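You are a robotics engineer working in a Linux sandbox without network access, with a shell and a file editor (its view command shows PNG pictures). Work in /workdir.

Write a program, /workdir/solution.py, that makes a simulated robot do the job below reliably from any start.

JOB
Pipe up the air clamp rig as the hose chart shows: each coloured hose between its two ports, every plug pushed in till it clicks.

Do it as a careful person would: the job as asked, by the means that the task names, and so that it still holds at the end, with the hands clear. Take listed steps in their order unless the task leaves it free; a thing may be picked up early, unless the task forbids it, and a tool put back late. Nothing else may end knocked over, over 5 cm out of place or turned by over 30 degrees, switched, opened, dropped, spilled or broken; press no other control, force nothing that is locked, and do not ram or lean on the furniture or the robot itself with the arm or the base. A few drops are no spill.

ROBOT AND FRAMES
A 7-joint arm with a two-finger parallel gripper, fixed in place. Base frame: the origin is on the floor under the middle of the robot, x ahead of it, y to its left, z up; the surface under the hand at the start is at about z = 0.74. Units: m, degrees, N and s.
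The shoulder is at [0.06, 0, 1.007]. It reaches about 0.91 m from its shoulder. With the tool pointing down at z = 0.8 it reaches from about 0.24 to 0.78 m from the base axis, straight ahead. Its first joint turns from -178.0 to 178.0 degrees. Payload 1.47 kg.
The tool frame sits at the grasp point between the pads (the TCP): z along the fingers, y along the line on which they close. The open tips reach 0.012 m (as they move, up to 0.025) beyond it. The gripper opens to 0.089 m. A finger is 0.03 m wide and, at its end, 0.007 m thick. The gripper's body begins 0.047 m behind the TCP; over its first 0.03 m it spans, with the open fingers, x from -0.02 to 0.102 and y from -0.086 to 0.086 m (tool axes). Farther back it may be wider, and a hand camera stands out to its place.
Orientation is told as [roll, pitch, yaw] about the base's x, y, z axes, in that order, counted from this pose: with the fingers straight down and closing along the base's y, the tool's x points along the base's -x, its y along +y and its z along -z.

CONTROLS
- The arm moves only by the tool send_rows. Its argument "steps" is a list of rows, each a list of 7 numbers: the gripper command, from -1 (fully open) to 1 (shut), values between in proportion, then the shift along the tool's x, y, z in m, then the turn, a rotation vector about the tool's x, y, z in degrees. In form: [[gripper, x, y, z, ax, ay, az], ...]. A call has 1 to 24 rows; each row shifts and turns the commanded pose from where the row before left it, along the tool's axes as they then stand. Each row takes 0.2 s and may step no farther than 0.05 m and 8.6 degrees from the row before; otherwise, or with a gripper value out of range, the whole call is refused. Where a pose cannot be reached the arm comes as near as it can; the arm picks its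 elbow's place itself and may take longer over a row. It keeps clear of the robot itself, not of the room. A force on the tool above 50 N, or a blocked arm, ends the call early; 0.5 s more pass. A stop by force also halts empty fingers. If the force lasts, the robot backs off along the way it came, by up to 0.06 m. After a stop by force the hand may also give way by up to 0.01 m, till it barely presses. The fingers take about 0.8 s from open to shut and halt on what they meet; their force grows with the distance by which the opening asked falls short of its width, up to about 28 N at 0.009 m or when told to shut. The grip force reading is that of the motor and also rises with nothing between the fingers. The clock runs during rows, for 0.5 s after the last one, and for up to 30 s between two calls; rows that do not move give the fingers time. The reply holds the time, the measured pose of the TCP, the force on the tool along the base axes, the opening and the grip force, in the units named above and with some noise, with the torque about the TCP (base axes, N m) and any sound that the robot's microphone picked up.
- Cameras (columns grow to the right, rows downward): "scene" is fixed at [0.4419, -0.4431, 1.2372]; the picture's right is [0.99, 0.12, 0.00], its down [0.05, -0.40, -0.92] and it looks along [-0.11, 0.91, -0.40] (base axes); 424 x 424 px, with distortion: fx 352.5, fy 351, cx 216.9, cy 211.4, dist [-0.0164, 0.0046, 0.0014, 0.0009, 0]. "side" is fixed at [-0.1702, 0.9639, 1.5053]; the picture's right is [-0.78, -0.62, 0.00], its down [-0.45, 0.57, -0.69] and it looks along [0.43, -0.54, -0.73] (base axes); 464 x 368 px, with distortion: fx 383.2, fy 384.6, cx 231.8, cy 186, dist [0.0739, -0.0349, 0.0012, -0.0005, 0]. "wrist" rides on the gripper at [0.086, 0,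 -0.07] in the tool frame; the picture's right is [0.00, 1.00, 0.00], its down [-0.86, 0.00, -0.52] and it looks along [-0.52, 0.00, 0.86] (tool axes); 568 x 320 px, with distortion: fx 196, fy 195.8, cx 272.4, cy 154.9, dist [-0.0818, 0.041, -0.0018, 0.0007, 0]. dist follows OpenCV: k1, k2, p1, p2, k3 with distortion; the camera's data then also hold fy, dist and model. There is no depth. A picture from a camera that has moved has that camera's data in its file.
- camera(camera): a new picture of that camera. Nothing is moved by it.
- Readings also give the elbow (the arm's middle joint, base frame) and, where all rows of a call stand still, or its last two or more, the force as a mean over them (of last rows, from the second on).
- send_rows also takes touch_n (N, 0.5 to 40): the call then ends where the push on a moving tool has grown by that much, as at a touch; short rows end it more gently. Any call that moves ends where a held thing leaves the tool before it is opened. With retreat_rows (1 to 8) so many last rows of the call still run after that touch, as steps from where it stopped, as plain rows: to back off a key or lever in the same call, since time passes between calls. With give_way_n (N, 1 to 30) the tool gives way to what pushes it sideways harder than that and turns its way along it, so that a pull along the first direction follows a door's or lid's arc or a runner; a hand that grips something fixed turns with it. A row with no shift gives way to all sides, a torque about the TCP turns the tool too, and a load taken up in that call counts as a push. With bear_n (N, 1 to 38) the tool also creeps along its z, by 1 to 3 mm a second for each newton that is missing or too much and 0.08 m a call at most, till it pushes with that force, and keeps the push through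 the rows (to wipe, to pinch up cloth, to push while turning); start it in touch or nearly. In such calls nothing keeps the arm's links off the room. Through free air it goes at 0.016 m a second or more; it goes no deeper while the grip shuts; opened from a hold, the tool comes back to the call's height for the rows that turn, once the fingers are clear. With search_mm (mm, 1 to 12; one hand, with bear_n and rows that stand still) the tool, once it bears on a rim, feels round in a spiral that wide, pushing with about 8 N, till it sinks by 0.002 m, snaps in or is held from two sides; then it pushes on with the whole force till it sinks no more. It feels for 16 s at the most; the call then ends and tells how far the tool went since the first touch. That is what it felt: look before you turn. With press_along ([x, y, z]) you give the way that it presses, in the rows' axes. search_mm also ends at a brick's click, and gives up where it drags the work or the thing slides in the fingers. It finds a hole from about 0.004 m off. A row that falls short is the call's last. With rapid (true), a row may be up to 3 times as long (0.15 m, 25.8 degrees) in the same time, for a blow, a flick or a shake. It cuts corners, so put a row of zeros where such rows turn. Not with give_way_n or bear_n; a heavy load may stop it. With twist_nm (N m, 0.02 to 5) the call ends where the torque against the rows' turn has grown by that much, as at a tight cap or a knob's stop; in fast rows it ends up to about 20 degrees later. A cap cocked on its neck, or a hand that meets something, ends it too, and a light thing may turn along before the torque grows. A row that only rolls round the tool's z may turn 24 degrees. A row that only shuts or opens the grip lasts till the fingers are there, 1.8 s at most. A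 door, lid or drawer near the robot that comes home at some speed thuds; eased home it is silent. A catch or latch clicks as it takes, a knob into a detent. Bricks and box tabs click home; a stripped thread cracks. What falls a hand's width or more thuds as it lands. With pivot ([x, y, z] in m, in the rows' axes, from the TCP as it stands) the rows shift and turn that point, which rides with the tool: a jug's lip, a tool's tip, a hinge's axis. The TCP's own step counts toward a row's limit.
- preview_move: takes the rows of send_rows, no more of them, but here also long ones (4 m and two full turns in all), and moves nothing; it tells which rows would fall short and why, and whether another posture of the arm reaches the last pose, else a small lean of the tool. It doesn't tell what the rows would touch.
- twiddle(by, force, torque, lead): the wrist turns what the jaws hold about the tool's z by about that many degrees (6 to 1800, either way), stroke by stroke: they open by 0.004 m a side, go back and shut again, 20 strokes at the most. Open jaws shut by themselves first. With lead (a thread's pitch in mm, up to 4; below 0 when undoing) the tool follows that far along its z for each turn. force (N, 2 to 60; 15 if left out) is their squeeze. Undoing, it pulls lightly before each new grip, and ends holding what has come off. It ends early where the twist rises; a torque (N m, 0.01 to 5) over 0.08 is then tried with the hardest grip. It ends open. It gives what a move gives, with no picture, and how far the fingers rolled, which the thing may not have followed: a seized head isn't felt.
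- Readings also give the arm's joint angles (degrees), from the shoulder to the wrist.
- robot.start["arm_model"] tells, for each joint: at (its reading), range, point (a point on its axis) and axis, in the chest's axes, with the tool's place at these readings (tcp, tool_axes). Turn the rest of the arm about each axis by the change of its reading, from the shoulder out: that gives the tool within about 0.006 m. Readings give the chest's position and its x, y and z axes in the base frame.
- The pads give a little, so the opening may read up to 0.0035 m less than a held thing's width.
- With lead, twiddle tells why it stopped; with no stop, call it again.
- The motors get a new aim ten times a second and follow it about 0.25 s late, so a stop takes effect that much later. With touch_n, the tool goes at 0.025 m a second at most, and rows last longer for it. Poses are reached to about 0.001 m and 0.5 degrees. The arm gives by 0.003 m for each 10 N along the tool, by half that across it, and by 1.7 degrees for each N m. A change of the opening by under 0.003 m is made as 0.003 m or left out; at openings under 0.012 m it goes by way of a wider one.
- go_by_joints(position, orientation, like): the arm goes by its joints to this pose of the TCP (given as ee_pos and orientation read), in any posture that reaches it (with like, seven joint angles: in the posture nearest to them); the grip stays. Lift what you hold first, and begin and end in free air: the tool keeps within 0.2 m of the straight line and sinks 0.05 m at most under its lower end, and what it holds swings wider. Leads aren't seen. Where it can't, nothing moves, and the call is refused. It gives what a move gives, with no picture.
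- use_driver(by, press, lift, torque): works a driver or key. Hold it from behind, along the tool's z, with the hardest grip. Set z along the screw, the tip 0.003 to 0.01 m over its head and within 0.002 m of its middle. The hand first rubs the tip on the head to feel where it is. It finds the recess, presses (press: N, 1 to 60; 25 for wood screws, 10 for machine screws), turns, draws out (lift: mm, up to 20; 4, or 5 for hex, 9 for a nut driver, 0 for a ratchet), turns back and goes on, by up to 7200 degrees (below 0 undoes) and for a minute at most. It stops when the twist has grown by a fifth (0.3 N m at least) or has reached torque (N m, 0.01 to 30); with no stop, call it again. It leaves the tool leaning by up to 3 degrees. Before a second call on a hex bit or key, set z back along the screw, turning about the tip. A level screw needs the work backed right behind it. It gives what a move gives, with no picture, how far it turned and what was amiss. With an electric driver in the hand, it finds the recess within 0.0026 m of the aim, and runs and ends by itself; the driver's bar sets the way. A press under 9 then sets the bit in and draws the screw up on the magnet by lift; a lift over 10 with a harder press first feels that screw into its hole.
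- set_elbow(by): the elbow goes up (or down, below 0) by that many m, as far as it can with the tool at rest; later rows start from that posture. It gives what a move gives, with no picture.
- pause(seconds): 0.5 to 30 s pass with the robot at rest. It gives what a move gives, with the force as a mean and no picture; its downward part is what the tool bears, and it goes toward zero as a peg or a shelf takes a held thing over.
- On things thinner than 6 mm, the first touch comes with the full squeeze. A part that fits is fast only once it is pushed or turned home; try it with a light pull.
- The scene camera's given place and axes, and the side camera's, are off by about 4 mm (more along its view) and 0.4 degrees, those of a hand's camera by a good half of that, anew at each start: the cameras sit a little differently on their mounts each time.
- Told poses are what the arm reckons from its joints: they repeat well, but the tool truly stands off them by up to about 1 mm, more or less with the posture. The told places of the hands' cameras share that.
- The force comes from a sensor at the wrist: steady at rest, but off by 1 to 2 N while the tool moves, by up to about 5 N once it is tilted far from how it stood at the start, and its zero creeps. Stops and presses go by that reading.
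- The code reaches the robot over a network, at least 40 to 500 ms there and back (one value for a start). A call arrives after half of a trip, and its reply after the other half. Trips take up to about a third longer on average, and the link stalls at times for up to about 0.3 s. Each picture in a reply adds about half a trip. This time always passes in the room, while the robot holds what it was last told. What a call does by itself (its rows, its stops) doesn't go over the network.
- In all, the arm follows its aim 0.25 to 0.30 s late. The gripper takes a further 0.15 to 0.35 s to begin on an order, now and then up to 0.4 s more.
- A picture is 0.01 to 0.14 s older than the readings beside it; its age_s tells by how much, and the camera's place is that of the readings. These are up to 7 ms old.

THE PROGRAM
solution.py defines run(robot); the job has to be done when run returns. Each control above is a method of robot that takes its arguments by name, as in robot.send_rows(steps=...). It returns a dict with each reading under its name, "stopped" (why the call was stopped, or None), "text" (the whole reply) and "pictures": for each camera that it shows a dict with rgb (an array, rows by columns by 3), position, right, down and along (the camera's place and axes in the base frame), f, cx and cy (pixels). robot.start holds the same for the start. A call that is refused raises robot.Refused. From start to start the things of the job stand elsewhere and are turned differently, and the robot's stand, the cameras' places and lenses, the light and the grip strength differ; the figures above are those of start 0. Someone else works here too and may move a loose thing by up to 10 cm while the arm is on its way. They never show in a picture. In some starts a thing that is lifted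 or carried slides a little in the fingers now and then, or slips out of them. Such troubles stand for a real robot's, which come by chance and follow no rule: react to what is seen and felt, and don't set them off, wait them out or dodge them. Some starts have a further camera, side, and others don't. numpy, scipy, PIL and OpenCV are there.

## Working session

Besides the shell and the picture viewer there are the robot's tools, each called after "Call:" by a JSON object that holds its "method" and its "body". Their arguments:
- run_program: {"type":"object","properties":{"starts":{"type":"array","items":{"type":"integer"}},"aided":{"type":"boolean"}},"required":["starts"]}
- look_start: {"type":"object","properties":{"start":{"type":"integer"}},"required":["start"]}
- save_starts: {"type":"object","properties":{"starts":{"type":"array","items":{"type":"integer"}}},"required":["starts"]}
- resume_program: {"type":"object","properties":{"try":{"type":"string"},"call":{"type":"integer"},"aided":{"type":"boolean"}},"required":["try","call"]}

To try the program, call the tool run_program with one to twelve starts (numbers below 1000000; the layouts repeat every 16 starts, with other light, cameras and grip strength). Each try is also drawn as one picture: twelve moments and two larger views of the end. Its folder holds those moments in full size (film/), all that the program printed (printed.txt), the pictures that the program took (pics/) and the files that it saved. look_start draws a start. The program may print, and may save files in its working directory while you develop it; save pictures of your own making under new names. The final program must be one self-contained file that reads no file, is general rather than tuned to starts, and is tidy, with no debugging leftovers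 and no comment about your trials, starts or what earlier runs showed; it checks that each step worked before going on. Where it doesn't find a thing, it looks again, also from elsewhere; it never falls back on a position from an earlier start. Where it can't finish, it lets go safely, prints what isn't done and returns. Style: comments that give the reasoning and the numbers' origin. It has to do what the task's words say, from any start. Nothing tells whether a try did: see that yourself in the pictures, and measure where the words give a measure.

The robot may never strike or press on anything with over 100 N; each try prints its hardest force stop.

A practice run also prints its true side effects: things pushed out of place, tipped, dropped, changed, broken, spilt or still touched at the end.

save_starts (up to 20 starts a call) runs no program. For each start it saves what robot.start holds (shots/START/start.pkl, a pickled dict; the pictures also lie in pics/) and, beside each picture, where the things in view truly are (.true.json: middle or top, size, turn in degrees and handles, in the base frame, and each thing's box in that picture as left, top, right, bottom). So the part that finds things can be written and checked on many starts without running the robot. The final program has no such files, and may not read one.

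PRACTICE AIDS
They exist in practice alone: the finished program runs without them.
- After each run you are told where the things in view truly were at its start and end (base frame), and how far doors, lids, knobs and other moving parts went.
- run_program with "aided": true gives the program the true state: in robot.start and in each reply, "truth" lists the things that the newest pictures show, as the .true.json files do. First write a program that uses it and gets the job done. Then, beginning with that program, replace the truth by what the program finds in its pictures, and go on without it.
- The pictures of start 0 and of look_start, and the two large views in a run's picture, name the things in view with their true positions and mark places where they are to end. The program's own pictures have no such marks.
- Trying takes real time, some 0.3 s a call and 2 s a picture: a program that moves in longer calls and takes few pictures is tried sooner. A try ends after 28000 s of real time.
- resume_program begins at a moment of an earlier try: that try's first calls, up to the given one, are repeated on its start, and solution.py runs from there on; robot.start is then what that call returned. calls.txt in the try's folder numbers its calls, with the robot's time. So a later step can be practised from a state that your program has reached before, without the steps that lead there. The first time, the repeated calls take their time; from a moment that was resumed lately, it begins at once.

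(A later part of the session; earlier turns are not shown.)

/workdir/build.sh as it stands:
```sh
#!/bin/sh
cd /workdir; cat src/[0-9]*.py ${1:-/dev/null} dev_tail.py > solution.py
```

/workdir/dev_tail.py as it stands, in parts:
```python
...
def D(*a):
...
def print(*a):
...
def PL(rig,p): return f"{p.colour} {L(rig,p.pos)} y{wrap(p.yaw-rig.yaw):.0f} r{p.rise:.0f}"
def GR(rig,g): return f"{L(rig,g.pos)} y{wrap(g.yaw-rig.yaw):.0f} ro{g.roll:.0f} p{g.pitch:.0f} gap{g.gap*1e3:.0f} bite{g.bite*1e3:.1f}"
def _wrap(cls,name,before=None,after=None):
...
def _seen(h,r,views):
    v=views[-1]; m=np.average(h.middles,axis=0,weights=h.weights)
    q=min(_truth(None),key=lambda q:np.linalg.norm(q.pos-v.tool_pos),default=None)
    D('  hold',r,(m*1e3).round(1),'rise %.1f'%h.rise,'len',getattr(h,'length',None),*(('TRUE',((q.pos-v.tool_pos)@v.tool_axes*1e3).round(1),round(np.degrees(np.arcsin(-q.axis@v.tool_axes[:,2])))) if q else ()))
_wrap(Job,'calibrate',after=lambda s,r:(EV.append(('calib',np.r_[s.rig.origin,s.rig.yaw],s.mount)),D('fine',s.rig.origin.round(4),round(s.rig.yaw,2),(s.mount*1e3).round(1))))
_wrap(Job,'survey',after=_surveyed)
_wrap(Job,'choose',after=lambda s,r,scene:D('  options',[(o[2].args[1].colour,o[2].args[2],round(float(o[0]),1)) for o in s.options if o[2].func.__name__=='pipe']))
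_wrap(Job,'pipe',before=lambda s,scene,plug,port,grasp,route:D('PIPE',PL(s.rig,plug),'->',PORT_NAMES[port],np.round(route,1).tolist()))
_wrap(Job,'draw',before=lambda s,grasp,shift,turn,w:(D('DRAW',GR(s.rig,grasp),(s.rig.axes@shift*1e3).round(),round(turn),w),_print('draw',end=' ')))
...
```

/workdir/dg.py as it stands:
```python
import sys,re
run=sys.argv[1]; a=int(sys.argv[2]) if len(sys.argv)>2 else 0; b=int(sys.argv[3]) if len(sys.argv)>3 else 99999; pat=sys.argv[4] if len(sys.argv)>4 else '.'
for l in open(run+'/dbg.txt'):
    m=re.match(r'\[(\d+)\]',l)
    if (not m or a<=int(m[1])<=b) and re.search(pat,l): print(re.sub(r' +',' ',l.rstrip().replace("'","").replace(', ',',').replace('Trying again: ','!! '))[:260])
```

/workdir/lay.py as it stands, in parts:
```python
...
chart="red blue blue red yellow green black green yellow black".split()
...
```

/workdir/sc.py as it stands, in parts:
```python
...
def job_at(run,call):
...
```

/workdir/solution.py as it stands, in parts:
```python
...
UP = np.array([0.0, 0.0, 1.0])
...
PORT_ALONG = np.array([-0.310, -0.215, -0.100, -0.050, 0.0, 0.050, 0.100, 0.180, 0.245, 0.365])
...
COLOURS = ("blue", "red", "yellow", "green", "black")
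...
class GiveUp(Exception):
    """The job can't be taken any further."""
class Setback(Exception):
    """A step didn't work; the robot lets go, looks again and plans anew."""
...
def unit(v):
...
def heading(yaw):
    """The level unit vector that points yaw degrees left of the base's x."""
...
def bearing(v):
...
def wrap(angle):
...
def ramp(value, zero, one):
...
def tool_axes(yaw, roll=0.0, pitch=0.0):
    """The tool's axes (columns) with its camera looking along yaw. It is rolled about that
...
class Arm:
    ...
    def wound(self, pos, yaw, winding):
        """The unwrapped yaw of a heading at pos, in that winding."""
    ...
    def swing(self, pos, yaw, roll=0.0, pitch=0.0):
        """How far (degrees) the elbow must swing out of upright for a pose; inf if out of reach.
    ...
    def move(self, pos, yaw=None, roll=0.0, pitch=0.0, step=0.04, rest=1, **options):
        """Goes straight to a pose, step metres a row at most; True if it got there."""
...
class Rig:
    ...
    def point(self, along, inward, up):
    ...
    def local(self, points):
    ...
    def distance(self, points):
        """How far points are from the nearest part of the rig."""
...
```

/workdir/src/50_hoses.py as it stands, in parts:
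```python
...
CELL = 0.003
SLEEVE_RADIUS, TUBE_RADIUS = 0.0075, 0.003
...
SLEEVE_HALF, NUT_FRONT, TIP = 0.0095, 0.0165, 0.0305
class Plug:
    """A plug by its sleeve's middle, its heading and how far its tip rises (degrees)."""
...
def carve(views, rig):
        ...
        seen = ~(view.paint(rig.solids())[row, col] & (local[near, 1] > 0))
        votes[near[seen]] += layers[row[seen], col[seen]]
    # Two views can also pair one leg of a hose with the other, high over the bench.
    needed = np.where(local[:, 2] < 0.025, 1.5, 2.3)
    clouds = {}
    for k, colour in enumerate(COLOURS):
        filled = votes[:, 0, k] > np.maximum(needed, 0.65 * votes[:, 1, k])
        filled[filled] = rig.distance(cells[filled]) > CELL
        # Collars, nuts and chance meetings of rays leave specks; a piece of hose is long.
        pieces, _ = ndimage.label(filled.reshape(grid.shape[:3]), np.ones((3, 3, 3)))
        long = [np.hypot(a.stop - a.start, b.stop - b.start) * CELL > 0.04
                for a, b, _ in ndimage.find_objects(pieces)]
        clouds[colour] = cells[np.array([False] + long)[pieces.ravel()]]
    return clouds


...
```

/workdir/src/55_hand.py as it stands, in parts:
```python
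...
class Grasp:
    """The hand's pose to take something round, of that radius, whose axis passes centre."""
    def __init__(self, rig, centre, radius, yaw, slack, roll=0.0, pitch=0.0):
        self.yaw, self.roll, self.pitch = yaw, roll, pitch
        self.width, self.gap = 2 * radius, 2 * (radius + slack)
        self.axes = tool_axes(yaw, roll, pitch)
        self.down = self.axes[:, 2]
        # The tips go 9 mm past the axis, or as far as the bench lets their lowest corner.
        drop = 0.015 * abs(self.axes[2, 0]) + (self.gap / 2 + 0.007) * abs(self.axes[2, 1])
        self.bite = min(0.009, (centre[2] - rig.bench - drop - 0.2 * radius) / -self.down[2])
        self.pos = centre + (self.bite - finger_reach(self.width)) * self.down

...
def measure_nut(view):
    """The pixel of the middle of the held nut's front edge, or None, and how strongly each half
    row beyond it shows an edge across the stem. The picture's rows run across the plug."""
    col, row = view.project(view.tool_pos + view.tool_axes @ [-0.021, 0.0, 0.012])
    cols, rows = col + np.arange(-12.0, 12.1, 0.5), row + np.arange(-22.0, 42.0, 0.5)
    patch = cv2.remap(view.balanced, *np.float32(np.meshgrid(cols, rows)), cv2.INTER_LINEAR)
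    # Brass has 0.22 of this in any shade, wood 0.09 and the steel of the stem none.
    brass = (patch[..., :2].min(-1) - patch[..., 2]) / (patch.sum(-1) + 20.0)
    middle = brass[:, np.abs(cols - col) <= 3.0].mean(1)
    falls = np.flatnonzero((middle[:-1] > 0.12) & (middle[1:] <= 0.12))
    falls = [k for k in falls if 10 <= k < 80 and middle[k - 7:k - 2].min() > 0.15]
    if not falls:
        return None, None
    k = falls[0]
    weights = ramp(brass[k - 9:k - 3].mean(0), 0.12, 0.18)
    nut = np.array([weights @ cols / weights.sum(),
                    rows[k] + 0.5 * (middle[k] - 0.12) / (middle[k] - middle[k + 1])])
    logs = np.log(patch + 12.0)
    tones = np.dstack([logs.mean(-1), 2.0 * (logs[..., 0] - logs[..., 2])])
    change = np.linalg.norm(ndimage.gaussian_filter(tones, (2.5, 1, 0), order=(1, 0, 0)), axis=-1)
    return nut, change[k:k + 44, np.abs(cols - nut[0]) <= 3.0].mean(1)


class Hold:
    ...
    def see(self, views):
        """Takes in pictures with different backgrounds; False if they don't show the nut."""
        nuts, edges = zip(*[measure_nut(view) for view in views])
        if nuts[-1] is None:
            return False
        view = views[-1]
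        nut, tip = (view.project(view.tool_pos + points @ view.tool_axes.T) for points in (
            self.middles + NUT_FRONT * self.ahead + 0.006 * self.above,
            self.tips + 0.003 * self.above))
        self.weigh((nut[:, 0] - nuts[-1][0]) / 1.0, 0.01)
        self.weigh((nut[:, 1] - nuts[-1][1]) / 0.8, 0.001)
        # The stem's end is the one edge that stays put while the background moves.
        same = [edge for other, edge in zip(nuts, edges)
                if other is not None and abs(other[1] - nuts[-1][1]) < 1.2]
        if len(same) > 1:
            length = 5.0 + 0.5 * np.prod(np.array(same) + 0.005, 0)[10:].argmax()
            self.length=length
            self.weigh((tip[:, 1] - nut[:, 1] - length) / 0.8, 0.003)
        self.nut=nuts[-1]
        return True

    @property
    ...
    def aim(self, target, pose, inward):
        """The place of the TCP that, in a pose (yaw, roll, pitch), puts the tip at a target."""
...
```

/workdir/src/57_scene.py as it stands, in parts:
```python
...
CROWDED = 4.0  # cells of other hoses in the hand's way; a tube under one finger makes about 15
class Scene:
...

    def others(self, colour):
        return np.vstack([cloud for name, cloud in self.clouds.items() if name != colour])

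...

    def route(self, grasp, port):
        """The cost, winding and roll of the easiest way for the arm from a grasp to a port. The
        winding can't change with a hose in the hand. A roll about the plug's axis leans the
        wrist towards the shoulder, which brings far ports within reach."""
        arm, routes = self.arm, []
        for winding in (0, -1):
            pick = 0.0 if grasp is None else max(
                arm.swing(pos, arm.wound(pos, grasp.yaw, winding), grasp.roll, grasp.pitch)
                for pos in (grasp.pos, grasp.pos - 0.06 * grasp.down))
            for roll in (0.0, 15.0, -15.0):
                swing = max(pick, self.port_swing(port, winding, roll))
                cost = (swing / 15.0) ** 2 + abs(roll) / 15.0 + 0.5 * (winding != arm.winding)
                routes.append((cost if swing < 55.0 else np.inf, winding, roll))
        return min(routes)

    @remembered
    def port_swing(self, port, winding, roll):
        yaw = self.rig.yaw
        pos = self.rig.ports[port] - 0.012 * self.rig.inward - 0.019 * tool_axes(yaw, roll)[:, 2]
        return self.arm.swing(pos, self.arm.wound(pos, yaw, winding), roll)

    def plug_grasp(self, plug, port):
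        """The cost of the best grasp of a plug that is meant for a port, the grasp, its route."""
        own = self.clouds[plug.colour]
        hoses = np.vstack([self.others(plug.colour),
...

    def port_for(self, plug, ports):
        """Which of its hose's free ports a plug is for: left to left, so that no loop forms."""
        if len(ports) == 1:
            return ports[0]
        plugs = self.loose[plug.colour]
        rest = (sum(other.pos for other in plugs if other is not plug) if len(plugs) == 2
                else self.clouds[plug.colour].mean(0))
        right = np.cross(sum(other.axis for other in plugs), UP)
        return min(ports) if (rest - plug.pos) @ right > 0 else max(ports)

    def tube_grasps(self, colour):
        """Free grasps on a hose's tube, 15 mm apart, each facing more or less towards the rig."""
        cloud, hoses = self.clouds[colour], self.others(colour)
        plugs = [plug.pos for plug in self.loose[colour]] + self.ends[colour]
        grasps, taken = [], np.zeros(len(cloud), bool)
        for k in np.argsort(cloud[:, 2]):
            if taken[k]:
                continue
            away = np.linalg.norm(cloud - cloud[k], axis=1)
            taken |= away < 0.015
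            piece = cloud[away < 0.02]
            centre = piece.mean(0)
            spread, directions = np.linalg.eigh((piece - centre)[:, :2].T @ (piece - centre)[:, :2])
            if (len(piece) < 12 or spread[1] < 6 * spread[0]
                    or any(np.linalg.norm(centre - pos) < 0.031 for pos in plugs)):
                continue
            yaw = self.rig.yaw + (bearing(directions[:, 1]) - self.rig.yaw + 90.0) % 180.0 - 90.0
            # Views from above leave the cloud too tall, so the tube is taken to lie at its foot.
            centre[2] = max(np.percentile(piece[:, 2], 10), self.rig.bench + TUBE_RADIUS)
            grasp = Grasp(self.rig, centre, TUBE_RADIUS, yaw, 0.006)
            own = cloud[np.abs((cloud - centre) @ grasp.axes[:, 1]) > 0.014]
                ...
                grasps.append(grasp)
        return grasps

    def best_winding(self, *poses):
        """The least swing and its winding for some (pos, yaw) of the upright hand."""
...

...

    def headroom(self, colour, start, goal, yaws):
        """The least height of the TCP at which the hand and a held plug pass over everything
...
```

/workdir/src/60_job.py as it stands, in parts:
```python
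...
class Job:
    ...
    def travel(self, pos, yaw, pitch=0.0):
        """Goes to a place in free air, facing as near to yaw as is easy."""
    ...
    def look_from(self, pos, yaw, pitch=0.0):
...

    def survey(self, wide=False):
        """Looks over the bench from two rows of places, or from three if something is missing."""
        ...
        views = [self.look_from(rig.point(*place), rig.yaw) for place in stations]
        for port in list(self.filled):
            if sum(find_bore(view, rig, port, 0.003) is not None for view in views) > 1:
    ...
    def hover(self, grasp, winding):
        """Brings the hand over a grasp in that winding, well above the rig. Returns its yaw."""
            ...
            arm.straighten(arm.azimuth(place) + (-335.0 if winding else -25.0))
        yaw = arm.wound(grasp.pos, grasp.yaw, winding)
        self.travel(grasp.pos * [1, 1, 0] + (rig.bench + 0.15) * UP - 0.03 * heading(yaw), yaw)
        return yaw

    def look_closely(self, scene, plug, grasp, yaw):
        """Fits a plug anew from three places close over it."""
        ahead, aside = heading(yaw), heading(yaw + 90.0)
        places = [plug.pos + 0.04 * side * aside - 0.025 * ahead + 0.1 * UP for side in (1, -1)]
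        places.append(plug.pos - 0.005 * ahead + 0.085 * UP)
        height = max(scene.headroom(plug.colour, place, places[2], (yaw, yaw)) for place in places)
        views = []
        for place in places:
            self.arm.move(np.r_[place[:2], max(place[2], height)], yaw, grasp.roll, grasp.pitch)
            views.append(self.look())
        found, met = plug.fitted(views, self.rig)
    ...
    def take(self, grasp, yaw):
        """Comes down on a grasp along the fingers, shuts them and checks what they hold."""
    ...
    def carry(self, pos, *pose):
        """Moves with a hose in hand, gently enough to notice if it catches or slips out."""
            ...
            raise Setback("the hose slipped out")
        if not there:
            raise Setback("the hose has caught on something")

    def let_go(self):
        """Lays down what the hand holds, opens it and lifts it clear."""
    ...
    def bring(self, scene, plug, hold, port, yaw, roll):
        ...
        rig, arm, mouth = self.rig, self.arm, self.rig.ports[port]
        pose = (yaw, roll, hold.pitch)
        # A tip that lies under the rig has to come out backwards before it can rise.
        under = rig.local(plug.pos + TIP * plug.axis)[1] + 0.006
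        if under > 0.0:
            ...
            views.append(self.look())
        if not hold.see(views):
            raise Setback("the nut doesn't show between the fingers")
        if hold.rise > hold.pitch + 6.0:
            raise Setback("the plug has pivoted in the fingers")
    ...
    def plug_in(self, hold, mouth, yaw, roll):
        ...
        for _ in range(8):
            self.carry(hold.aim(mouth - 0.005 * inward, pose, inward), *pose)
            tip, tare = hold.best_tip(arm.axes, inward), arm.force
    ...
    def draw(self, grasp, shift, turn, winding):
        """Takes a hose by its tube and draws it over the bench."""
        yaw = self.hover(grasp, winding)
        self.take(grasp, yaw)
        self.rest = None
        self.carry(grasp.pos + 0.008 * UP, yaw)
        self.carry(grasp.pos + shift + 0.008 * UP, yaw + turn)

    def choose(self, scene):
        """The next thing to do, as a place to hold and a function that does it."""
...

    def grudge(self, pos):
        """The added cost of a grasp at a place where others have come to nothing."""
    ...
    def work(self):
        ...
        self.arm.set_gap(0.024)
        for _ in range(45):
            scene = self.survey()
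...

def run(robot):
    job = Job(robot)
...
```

View /workdir/v/a.png

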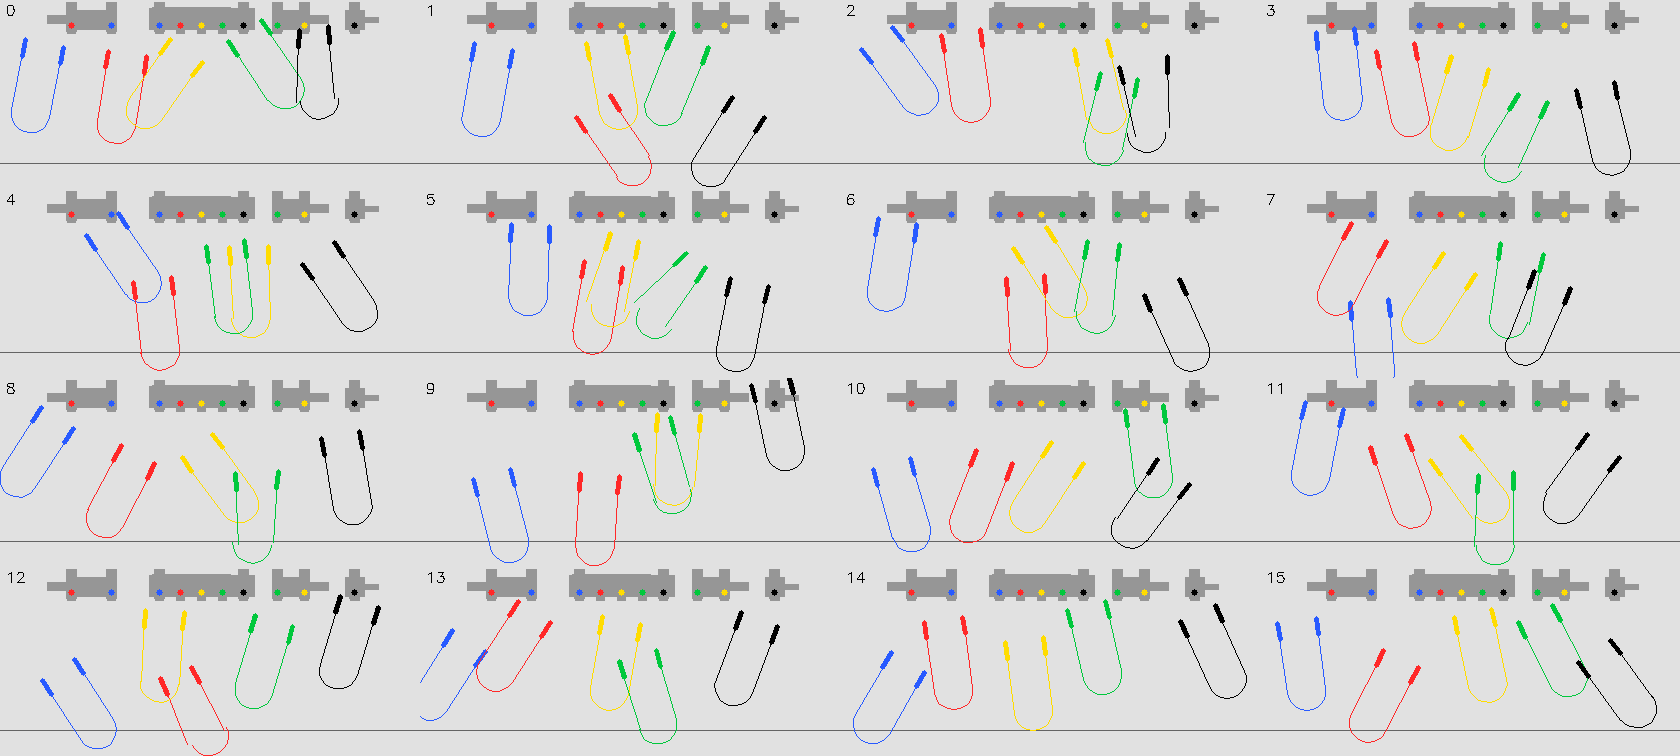

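```bash
cd /workdir
python - <<'E'
s=open('src/57_scene.py').read()
a=s.index("    def route(self"); b=s.index("    def port_for(")
s=s[:a]+'''    def swing(self, grasp, winding, shift=0.0, turn=0.0):
        """The elbow's swing for a grasp and the way down to it, moved and turned as given."""
        arm = self.arm
        return max(arm.swing(pos, arm.wound(pos, grasp.yaw + turn, winding), grasp.roll, grasp.pitch)
                   for pos in (grasp.pos + shift, grasp.pos + shift - 0.06 * grasp.down))

    def effort(self, swing, winding):
        return (swing / 15.0) ** 2 + 0.5 * (winding != self.arm.winding) if swing < 58.0 else np.inf

    def route(self, grasp, port):
        """The cost, winding and roll of the easiest way for the arm from a grasp to a port. The
        winding can't change with a hose in the hand. A roll about the plug's axis leans the
        wrist towards the shoulder, which brings far ports within reach."""
        routes = []
        for winding in (0, -1):
            pick = 0.0 if grasp is None else self.swing(grasp, winding)
            routes += [(self.effort(max(pick, self.port_swing(port, winding, roll)), winding)
                        + abs(roll) / 15.0, winding, roll) for roll in (0.0, 15.0, -15.0)]
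        return min(routes)

    @remembered
    def port_swing(self, port, winding, roll):
        yaw = self.rig.yaw
        pos = self.rig.ports[port] - 0.012 * self.rig.inward - 0.019 * tool_axes(yaw, roll)[:, 2]
        return self.arm.swing(pos, self.arm.wound(pos, yaw, winding), roll)

    @remembered
    def plug_grasps(self, plug):
        """The ways to take a plug by its sleeve, as (cost, grasp), the cheapest first."""
        own = self.clouds[plug.colour]
        hoses = np.vstack([self.others(plug.colour),
                           own[np.linalg.norm(own - plug.pos, axis=1) > 0.055]])
        covering, ways = self.covering(plug, hoses), []
        # The pads are 30 mm wide: 4.5 mm behind the sleeve's middle, they hold all of it and
        # stay 6 mm short of the collar when it is home.
        for back, slack, roll, lean in itertools.product(
                (0.0045, 0.010), (0.006, 0.003), (0.0, 8.0, -8.0), (0.0, 10.0)):
            pitch = float(np.clip(-plug.rise * (abs(plug.rise) > 4.0), -25.0, 0.0)) - lean
            grasp = Grasp(self.rig, plug.pos - back * plug.axis, SLEEVE_RADIUS, plug.yaw, slack,
                          roll, pitch)
            if grasp.bite > 0.0025 and -28.0 < plug.rise + pitch < 10.0:
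                crowding = self.crowding(grasp, hoses) + covering
                cost = (back - 0.0045) * 200 + (0.006 - slack) * 200 + abs(roll) / 3 + lean / 4
                ways.append((cost + crowding + 30.0 * (crowding > CROWDED), grasp))
        return sorted((way for way in ways if np.isfinite(way[0])), key=lambda way: way[0])

    def plug_grasp(self, plug, port):
        """The cost of the best grasp of a plug that is meant for a port, the grasp, its route."""
        best = (np.inf, None, None)
        for cost, grasp in self.plug_grasps(plug):
            if cost < best[0]:
                route = self.route(grasp, port)
                best = min(best, (cost + route[0], grasp, route), key=lambda way: way[0])
        return best

    def buried(self, colour, ports):
        """How many other loose plugs a hose between these ports would hang over or fence in.
        It hangs in about half an ellipse, 0.19 m deep; the fingers need 0.03 m more."""
        left, right = sorted(PORT_ALONG[ports])
        places = [self.rig.local(plug.pos) for name, plugs in self.loose.items() if name != colour
                  for plug in plugs]
        return sum(((along - (left + right) / 2) / ((right - left) / 2 + 0.03)) ** 2
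                   + (inward / 0.22) ** 2 < 1.0 for along, inward, _ in places)

'''+s[b:]
a=s.index("    def best_winding("); b=s.index("    def headroom(")
s=s[:a]+'''    def drawing(self, grasp, shift, turn):
        """The arm's cost of drawing a grasp along by a shift and a turn, and its winding."""
        return min((self.effort(max(self.swing(grasp, winding),
                                    self.swing(grasp, winding, shift, turn)), winding) / 2, winding)
                   for winding in (0, -1))

    def prospect(self, plug, port, hoses):
        """What it would cost to take a plug to its port if it were laid there."""
        # It won't land just there, so the fingers get 12 mm a side to spare.
        grasp = Grasp(self.rig, plug.pos, SLEEVE_RADIUS, plug.yaw, 0.012)
        crowding = self.crowding(grasp, hoses) + self.covering(plug, hoses)
        # Without a route, it would have to be drawn once more.
        return (min(self.route(grasp, port)[0], 20.0) + min(0.2 * crowding, 25.0)
                + 20.0 * ramp(self.rig.distance(plug.pos + TIP * plug.axis), 0.015, 0.0)
                + self.strain(plug.colour, plug.pos))

    def shifts(self, plug, port):
        """Ways to draw a plug that can't go to its port to where it can, by its sleeve or its
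        tube: each with its cost, grasp, shift, turn and winding."""
        rig, hoses = self.rig, self.others(plug.colour)
        holds = [(2.0, grasp) for grasp in self.tube_grasps(plug.colour)]
        holds += [way for way in self.plug_grasps(plug) if way[0] < 25.0
                  and np.isfinite(self.drawing(way[1], 0.0, 0.0)[0])][:1]
        # Facing straight away from the shoulder, a plug can be taken in either winding. It is
        # turned 10 degrees past that, as its hose turns it back a little.
        facing = wrap(self.arm.azimuth(plug.pos) - plug.yaw)
        facing = float(np.clip(facing + 10.0 * np.sign(facing), -70.0, 70.0))
        for cost, grasp in holds:
            lever = (plug.pos - grasp.centre) * [1, 1, 0]
            length = np.linalg.norm(lever)
            if length > 0.15 or lever @ plug.axis < 0.8 * length:
                continue
            # Held near the plug, the hose steers it; held farther off, it can only tow it.
            steers = length < 0.06
            ways = (0, 30, -30, 60, -60, 90, -90, 130, -130) if steers else (0, 25, -25)
            for way, far, turn in itertools.product(ways, (0.035, 0.06, 0.09),
                                                    (0.0, facing) if steers else (0.0,)):
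                shift = -far * heading(bearing(lever) + way)
                effort, winding = self.drawing(grasp, shift, turn)
                if np.isfinite(effort):
                    pos = grasp.centre + shift + length * heading(bearing(lever) + turn)
                    pos[2] = rig.bench + SLEEVE_RADIUS
                    then = self.prospect(Plug(plug.colour, pos, plug.yaw + turn), port, hoses)
                    yield (cost + effort + then + 40.0 * length + 20.0 * far + abs(way) / 45.0,
                           grasp, shift, turn, winding)

    def strain(self, colour, pos):
        """The cost of laying a plug near the bench's front edge, or far from its seated mate."""
        return 100.0 * max(-0.2 - self.rig.local(pos)[1], 0.0) + sum(
            100.0 * max(np.linalg.norm(pos - end) - 0.26, 0.0) for end in self.ends[colour])

    def pulls(self, colour):
        """Ways to draw a hose out from the rig without knowing how its plug will follow."""
        known = [plug.pos for plug in self.loose[colour]] + self.ends[colour]
        for grasp in self.tube_grasps(colour):
            # A hidden plug is at the end of the leg that is farthest from the known one.
            cost = -40.0 * self.rig.local(grasp.pos)[1] + sum(
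                100.0 * max(0.09 - np.linalg.norm(grasp.pos - pos), 0.0) for pos in known)
            shift = -0.06 * unit(heading(grasp.yaw) + self.rig.inward)
            effort, winding = self.drawing(grasp, shift, 0.0)
            yield cost + effort + self.strain(colour, grasp.pos + shift), grasp, shift, 0.0, winding

'''+s[b:]
s=s.replace('''    def tube_grasps(self, colour):''','''    @remembered
    def tube_grasps(self, colour):''')
open('src/57_scene.py','w').write(s)

s=open('src/55_hand.py').read()
s=s.replace("self.yaw, self.roll, self.pitch = yaw, roll, pitch\n        self.width","self.centre, self.yaw, self.roll, self.pitch = centre, yaw, roll, pitch\n        self.width")
s=s.replace("middle[k - 7:k - 2].min() > 0.15]","middle[k - 5:k - 2].min() > 0.15]").replace("brass[k - 9:k - 3].mean(0)","brass[k - 6:k - 2].mean(0)")
s=s.replace('''"""Takes in pictures with different backgrounds; False if they don't show the nut."""''','''"""Takes in pictures with different backgrounds, as far as they show the nut."""''')
s=s.replace("            return False\n        view = views[-1]","            return\n        view = views[-1]").replace("        self.nut=nuts[-1]\n        return True\n","        self.nut=nuts[-1]\n")
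open('src/55_hand.py','w').write(s)

s=open('src/50_hoses.py').read()
s=s.replace('''        # Collars, nuts and chance meetings of rays leave specks; a piece of hose is long.''','''        # Collars, nuts and chance meetings of rays leave specks. A piece of hose is long, and it
        # comes down to the bench or to a port.''')
s=s.replace('''* CELL > 0.04
                for a, b, _ in''','''* CELL > 0.04 and c.start * CELL < 0.06
                for a, b, c in''')
open('src/50_hoses.py','w').write(s)

s=open('src/60_job.py').read()
s=s.replace('''        if not hold.see(views):
            raise Setback("the nut doesn't show between the fingers")
''','''        hold.see(views)
''')
s=s.replace('''        yaw = arm.wound(grasp.pos, grasp.yaw, winding)
        self.travel(grasp.pos * [1, 1, 0] + (rig.bench + 0.15) * UP - 0.03 * heading(yaw), yaw)
        return yaw
''','''        yaw = arm.wound(grasp.pos, grasp.yaw, winding)
        over = grasp.pos * [1, 1, 0] + (rig.bench + 0.15) * UP - 0.03 * heading(yaw)
        azimuth, radius = arm.azimuth(over), np.linalg.norm((over - arm.shoulder)[:2])
        if yaw > azimuth - 12.0 and radius < 0.53:
            # This near, the upper arm leans back, and a swing to the right would run joint 1
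            # into its stop. Begun farther out, the swing takes the elbow round the front.
            outside = over + (0.53 - radius) * heading(azimuth)
            self.travel(outside, yaw)
            arm.move(outside, azimuth + 10.0)
            arm.move(over, yaw, grasp.roll)
        else:
            self.travel(over, yaw)
        return yaw
''')
s=s.replace('''        if not there:
            raise Setback("the hose has caught on something")''','''        if not there:
            raise Setback("the hose has caught on something" if self.arm.reply["stopped"]
                          else "the arm can't carry it there")''')
s=s.replace('''        """Takes a hose by its tube and draws it over the bench."""
        yaw = self.hover(grasp, winding)
        self.take(grasp, yaw)
        self.rest = None
        self.carry(grasp.pos + 0.008 * UP, yaw)
        self.carry(grasp.pos + shift + 0.008 * UP, yaw + turn)
''','''        """Takes a hose and draws it along, low enough for its plug to pass under others."""
        yaw, lean = self.hover(grasp, winding), (grasp.roll, grasp.pitch)
        self.take(grasp, yaw)
        self.rest = None
        self.carry(grasp.pos + 0.006 * UP, yaw, *lean)
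        self.carry(grasp.pos + shift + 0.006 * UP, yaw + turn, *lean)
''')
a=s.index("    def choose(self"); b=s.index("    def grudge(")
s=s[:a]+'''    def options(self, scene):
        """All that could be done next, as (cost, place of the hold, function that does it). What
        only moves a hose comes second, and is worked out only if nothing cheap takes one home."""
        ways = [(0.0, self.rig.ports[port], self.press_home, scene, port)
                for port in self.filled if port not in self.clicked]
        draws = []
        for colour, plugs in scene.loose.items():
            both = [port for port, wanted in self.chart.items() if wanted == colour]
            ports = [port for port in both if port not in self.filled]
            if ports:
                draws.append((25.0 if len(plugs) < len(ports) else 60.0, scene.pulls(colour)))
            for plug in plugs:
                port = scene.port_for(plug, ports)
                cost, grasp, route = scene.plug_grasp(plug, port)
                draws.append((15.0, scene.shifts(plug, port)))
                # A hose is finished before the next is begun. Its outer end goes first: the
                # other is then dragged round to the side where the wrist has room.
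                inner = abs(PORT_ALONG[port]) < max(abs(PORT_ALONG[ports]))
                cost += 4.0 * (len(ports) - 1) + 4.0 * inner + 3.0 * scene.buried(colour, both)
                if grasp is not None:
                    ways.append((cost, grasp.pos, self.pipe, scene, plug, port, grasp, route))
        if all(cost + self.grudge(place) > 28.0 for cost, place, *_ in ways):
            ways += [(extra + cost, grasp.pos, self.draw, grasp, *way)
                     for extra, some in draws for cost, grasp, *way in some]
        return [(cost + self.grudge(place), place, functools.partial(*action))
                for cost, place, *action in ways if np.isfinite(cost)]

    def choose(self, scene):
        """The cheapest option. Before a dear one, it looks from more places."""
        options = self.options(scene)
        if all(cost > (28.0 if scene.lacks else 50.0) for cost, _, _ in options):
            options = self.options(self.survey(scene.views))
        if not options:
            raise GiveUp("no hold is to be had on the remaining hoses")
        return min(options, key=lambda option: option[0])

'''+s[b:]
a=s.index("    def survey(self"); b=s.index("        for port in list(self.filled):")
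s=s[:a]+'''    def survey(self, earlier=()):
        """Looks over the bench from two rows of places; from two others if given earlier views."""
        rig, arm = self.rig, self.arm
        if earlier:
            stations = [(along, -0.25, 0.2) for along in (-0.42, -0.22, 0.0, 0.22, 0.44)]
            stations += [(along, -0.09, 0.17) for along in (0.44, 0.29, 0.15, 0.0, -0.15, -0.32)]
        else:
            stations = [(along, -0.16, 0.17) for along in (-0.32, -0.16, 0.0, 0.16, 0.32)]
            stations += [(along, -0.05, 0.15) for along in (0.36, 0.22, 0.07, -0.08, -0.24)]
        first = np.argmin([np.linalg.norm(rig.point(*place) - arm.pos) for place in stations])
        views = list(earlier) + [self.look_from(rig.point(*place), rig.yaw)
                                 for place in stations[first:] + stations[:first]]
'''+s[b:]
a=s.index("        for _ in range(45):"); b=s.index("def run(robot)")
s=s[:a]+'''        for turn in itertools.count():
            scene = self.survey()
            if len(self.clicked) == len(self.chart):
                return
            if turn == 60:
                raise GiveUp("60 tries were not enough")
            _, place, action = self.choose(scene)
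            try:
                action()
            except Setback as setback:
                print(f"Trying again: {setback}.")
                self.tried.append(place)
            self.let_go()


'''+s[b:]
s=s.replace("        pose = (yaw, roll, hold.pitch)\n\n        def depth","        pose = (yaw, roll, hold.pitch)\n\n        def depth")
s=s.replace('''            self.carry(hold.aim(mouth - 0.005 * inward, pose, inward), *pose)''','''            # The aim is 0.4 mm high, as the first newtons of the push bend the arm down.
            self.carry(hold.aim(mouth - 0.005 * inward + 0.0004 * UP, pose, inward), *pose)''')
open('src/60_job.py','w').write(s)

s=open('src/57_scene.py').read()
s=s.replace('''
    def others(self''','''        self.lacks = any(len(self.loose[colour] + self.ends[colour]) < 2 for colour in COLOURS)

    def others(self''',1)
open('src/57_scene.py','w').write(s)

s=open('dev_tail.py').read()
a=s.index("_wrap(Job,'choose'"); b=s.index("_wrap(Job,'pipe'")
s=s[:a]+"_wrap(Job,'options',after=lambda s,r,scene:D('  options',[(o[2].args[1].colour,o[2].args[2],round(float(o[0]),1)) for o in r if o[2].func.__name__=='pipe'],'best %.1f'%min([o[0] for o in r]+[999])))\n"+s[b:]
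s=s.replace("D('  hold',r,","D('  hold',hasattr(h,'nut'),")
open('dev_tail.py','w').write(s)
E
./build.sh; cat > t10.py <<'E'
import sys,time,numpy as np
import solution as S
from sc import job_at
for a in sys.argv[1:]:
    run,call=a.split(':'); job,scene=job_at('runs/'+run,int(call)); t=time.time(); o=sorted(job.options(scene),key=lambda o:o[0]); rig=job.rig
    print(a,len(o),'%.1fs'%(time.time()-t))
    seen=[]
    for c,p,f in o:
        if any(np.allclose(p,q) for q in seen): continue
        seen.append(p)
        if len(seen)>3: break
        if f.func.__name__=='pipe': print('   %.1f pipe'%c,S.PL(rig,f.args[1]),f.args[2],S.GR(rig,f.args[3]),np.round(f.args[4],1))
        else: g,sh,tu,w=f.args; print('   %.1f draw'%c,S.GR(rig,g),(rig.axes@sh*1e3).round(),round(tu),w)
E
python t10.py 012_start4:47 012_start1:51 012_start4:378 012_start4:494 012_start4:752 012_start4:824 012_start1:603; python - <<'E'
import solution as S,t9
for c,l,vs in t9.holds('runs/012_start1'):
    if 'False' in l: print([S.measure_nut(v)[0] for v in vs])
E
```

```text
012_start4:47 9 0.3s
   8.9 pipe blue [-258, -53, 7] y33 r1 1 [-256, -57, 26] y33 ro0 p-0 gap27 bite5.2 [1.9 0.  0. ]
   10.5 pipe yellow [160, -85, 7] y2 r1 8 [160, -90, 26] y2 ro0 p-0 gap27 bite5.1 [ 0.5 -1.   0. ]
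   10.5 pipe green [106, -72, 7] y7 r-0 7 [107, -77, 26] y7 ro0 p0 gap27 bite5.6 [ 0.5 -1.   0. ]
012_start1:51 10 0.5s
   5.0 pipe green [198, -60, 7] y-22 r-0 7 [196, -64, 26] y-22 ro0 p0 gap27 bite6.0 [  1.   0. -15.]
   9.5 pipe blue [-354, -53, 7] y-11 r0 1 [-355, -61, 28] y-11 ro0 p-10 gap27 bite3.1 [0. 0. 0.]
   10.6 pipe yellow [15, -37, 7] y10 r-0 8 [15, -41, 26] y10 ro0 p0 gap27 bite5.8 [ 0.6 -1.   0. ]
012_start4:378 369 1.8s
   20.4 draw [259, -137, 26] y35 ro0 p0 gap18 bite2.4 [ 21. -28.   0.] 0 -1
   21.1 draw [269, -151, 26] y36 ro0 p0 gap18 bite2.4 [ 21. -28.   0.] 0 -1
   21.9 draw [282, -168, 26] y39 ro0 p0 gap18 bite2.4 [ 21. -28.   0.] 0 -1
012_start4:494 173 1.0s
   23.8 draw [-137, -76, 26] y31 ro0 p0 gap18 bite2.4 [  8. -59.   0.] 0 -1
   24.5 draw [-128, -91, 26] y29 ro0 p0 gap18 bite2.4 [  8. -59.   0.] 0 -1
   25.3 draw [-119, -108, 26] y28 ro0 p0 gap18 bite2.4 [  7. -60.   0.] 0 -1
012_start4:752 380 1.3s
   20.7 draw [-139, -266, 26] y100 ro0 p0 gap27 bite6.1 [68. 58.  0.] -70 -1
   22.4 draw [-87, -257, 26] y-80 ro0 p0 gap18 bite2.4 [34.  6.  0.] -70 0
   22.5 draw [-90, -257, 26] y-80 ro0 p0 gap18 bite4.2 [34.  6.  0.] -70 0
012_start4:824 120 0.8s
   20.6 draw [-211, -200, 26] y76 ro0 p0 gap21 bite6.0 [42. 43.  0.] -51 -1
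   44.6 draw [-134, -223, 26] y71 ro0 p0 gap18 bite2.4 [ 26. -23.   0.] 0 -1
   44.9 draw [-125, -226, 26] y71 ro0 p0 gap18 bite2.4 [ 26. -23.   0.] 0 -1
012_start1:603 3 0.1s
   9.8 pipe red [-84, -215, 7] y49 r-2 0 [-83, -221, 29] y49 ro-8 p0 gap27 bite3.3 [ 3.1  0.  15. ]
   125.9 pipe black [225, -117, 8] y37 r-2 6 [233, -128, 28] y37 ro0 p-10 gap27 bite4.0 [ 0.8 -1.   0. ]
   188.5 pipe red [64, -120, 19] y14 r-8 3 [68, -124, 35] y14 ro8 p0 gap21 bite9.0 [ 1.6 -1.  15. ]
[array([270.5397883 , 226.05856407]), array([270.98684958, 226.01243076]), array([271.14895055, 225.60102611])]
[array([270.66100717, 231.3699919 ]), array([271.4742154 , 231.02118748]), array([271.46883071, 230.71337469])]
```

```bash
cd /workdir && python - <<'E'
s=open('src/57_scene.py').read()
s=s.replace('''        """The arm's cost of drawing a grasp along by a shift and a turn, and its winding."""
        return min((self.effort(max(self.swing(grasp, winding),
                                    self.swing(grasp, winding, shift, turn)), winding) / 2, winding)
                   for winding in (0, -1))
''','''        """The cost of drawing a grasp along by a shift and a turn, and the winding for it."""
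        end = grasp.moved(shift, turn)
        cost, winding = min(
            (self.effort(max(self.swing(grasp, winding), self.swing(end, winding, grasp)), winding),
             winding) for winding in (0, -1))
        return cost / 2 + 0.1 * self.crowding(end, hoses), winding
''').replace("def drawing(self, grasp, shift, turn):","def drawing(self, grasp, shift, turn, hoses):")
s=s.replace('''    def swing(self, grasp, winding, shift=0.0, turn=0.0):
        """The elbow's swing for a grasp and the way down to it, moved and turned as given."""
        arm = self.arm
        return max(arm.swing(pos, arm.wound(pos, grasp.yaw + turn, winding), grasp.roll, grasp.pitch)
                   for pos in (grasp.pos + shift, grasp.pos + shift - 0.06 * grasp.down))
''','''    def swing(self, grasp, yaw):
        """The elbow's swing for a grasp, at that unwrapped yaw, and for the way down to it."""
        return max(self.arm.swing(pos, yaw, grasp.roll, grasp.pitch)
                   for pos in (grasp.pos, grasp.pos - 0.06 * grasp.down))
''')
s=s.replace("pick = 0.0 if grasp is None else self.swing(grasp, winding)","pick = self.swing(grasp, self.arm.wound(grasp.pos, grasp.yaw, winding)) if grasp else 0")
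s=s.replace('''        end = grasp.moved(shift, turn)
        cost, winding = min(
            (self.effort(max(self.swing(grasp, winding), self.swing(end, winding, grasp)), winding),
             winding) for winding in (0, -1))
        return cost / 2''','''        end = Grasp(self.rig, grasp.centre + shift, grasp.width / 2, grasp.yaw + turn, 0.0,
                    grasp.roll, grasp.pitch)
        yaws = {winding: self.arm.wound(grasp.pos, grasp.yaw, winding) for winding in (0, -1)}
        cost, winding = min(
            (self.effort(max(self.swing(grasp, yaw), self.swing(end, yaw + turn)), winding), winding)
            for winding, yaw in yaws.items())
        return cost / 2''')
s=s.replace("self.drawing(way[1], 0.0, 0.0)[0]","self.drawing(way[1], 0.0, 0.0, hoses)[0]").replace("self.drawing(grasp, shift, turn)\n","self.drawing(grasp, shift, turn, hoses)\n").replace("self.drawing(grasp, shift, 0.0)\n","self.drawing(grasp, shift, 0.0, self.others(colour))\n")
s=s.replace('''                    pos = grasp.centre + shift + length * heading(bearing(lever) + turn)
''','''                    # The hose's own spring takes back about a fifth of the way.
                    pos = grasp.centre + 0.8 * shift + length * heading(bearing(lever) + turn)
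''')
s=s.replace("(0.0, 8.0, -8.0), (0.0, 10.0)):","(0.0, 8.0, -8.0), (0.0, 5.0, 10.0)):")
s=s.replace("+ 20.0 * far +","+ 10.0 * far +")
open('src/57_scene.py','w').write(s)
E
./build.sh; python t10.py 012_start1:51 012_start4:378 012_start4:752 012_start4:824 | cut -c1-150
```

```text
012_start1:51 10 0.5s
   5.0 pipe green [198, -60, 7] y-22 r-0 7 [196, -64, 26] y-22 ro0 p0 gap27 bite6.0 [  1.   0. -15.]
   8.3 pipe blue [-354, -53, 7] y-11 r0 1 [-355, -59, 27] y-11 ro0 p-5 gap27 bite4.4 [0. 0. 0.]
   10.6 pipe yellow [15, -37, 7] y10 r-0 8 [15, -41, 26] y10 ro0 p0 gap27 bite5.8 [ 0.6 -1.   0. ]
012_start4:378 367 2.2s
   20.0 draw [259, -137, 26] y35 ro0 p0 gap18 bite2.4 [ 21. -28.   0.] 0 -1
   20.7 draw [269, -151, 26] y36 ro0 p0 gap18 bite2.4 [ 21. -28.   0.] 0 -1
   21.6 draw [282, -168, 26] y39 ro0 p0 gap18 bite2.4 [ 21. -28.   0.] 0 -1
012_start4:752 396 1.8s
   20.6 draw [-139, -266, 26] y100 ro0 p0 gap27 bite6.1 [68. 58.  0.] -70 -1
   22.0 draw [-106, -260, 26] y-81 ro0 p0 gap18 bite5.4 [45. 39.  0.] -70 0
   22.0 draw [-87, -257, 26] y-80 ro0 p0 gap18 bite2.4 [34.  6.  0.] -70 0
012_start4:824 120 0.6s
   20.3 draw [-211, -200, 26] y76 ro0 p0 gap21 bite6.0 [63. 64.  0.] -51 -1
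   44.9 draw [-134, -223, 26] y71 ro0 p0 gap18 bite2.4 [ 45. -40.   0.] 0 -1
   45.3 draw [-125, -226, 26] y71 ro0 p0 gap18 bite2.4 [ 45. -40.   0.] 0 -1
```

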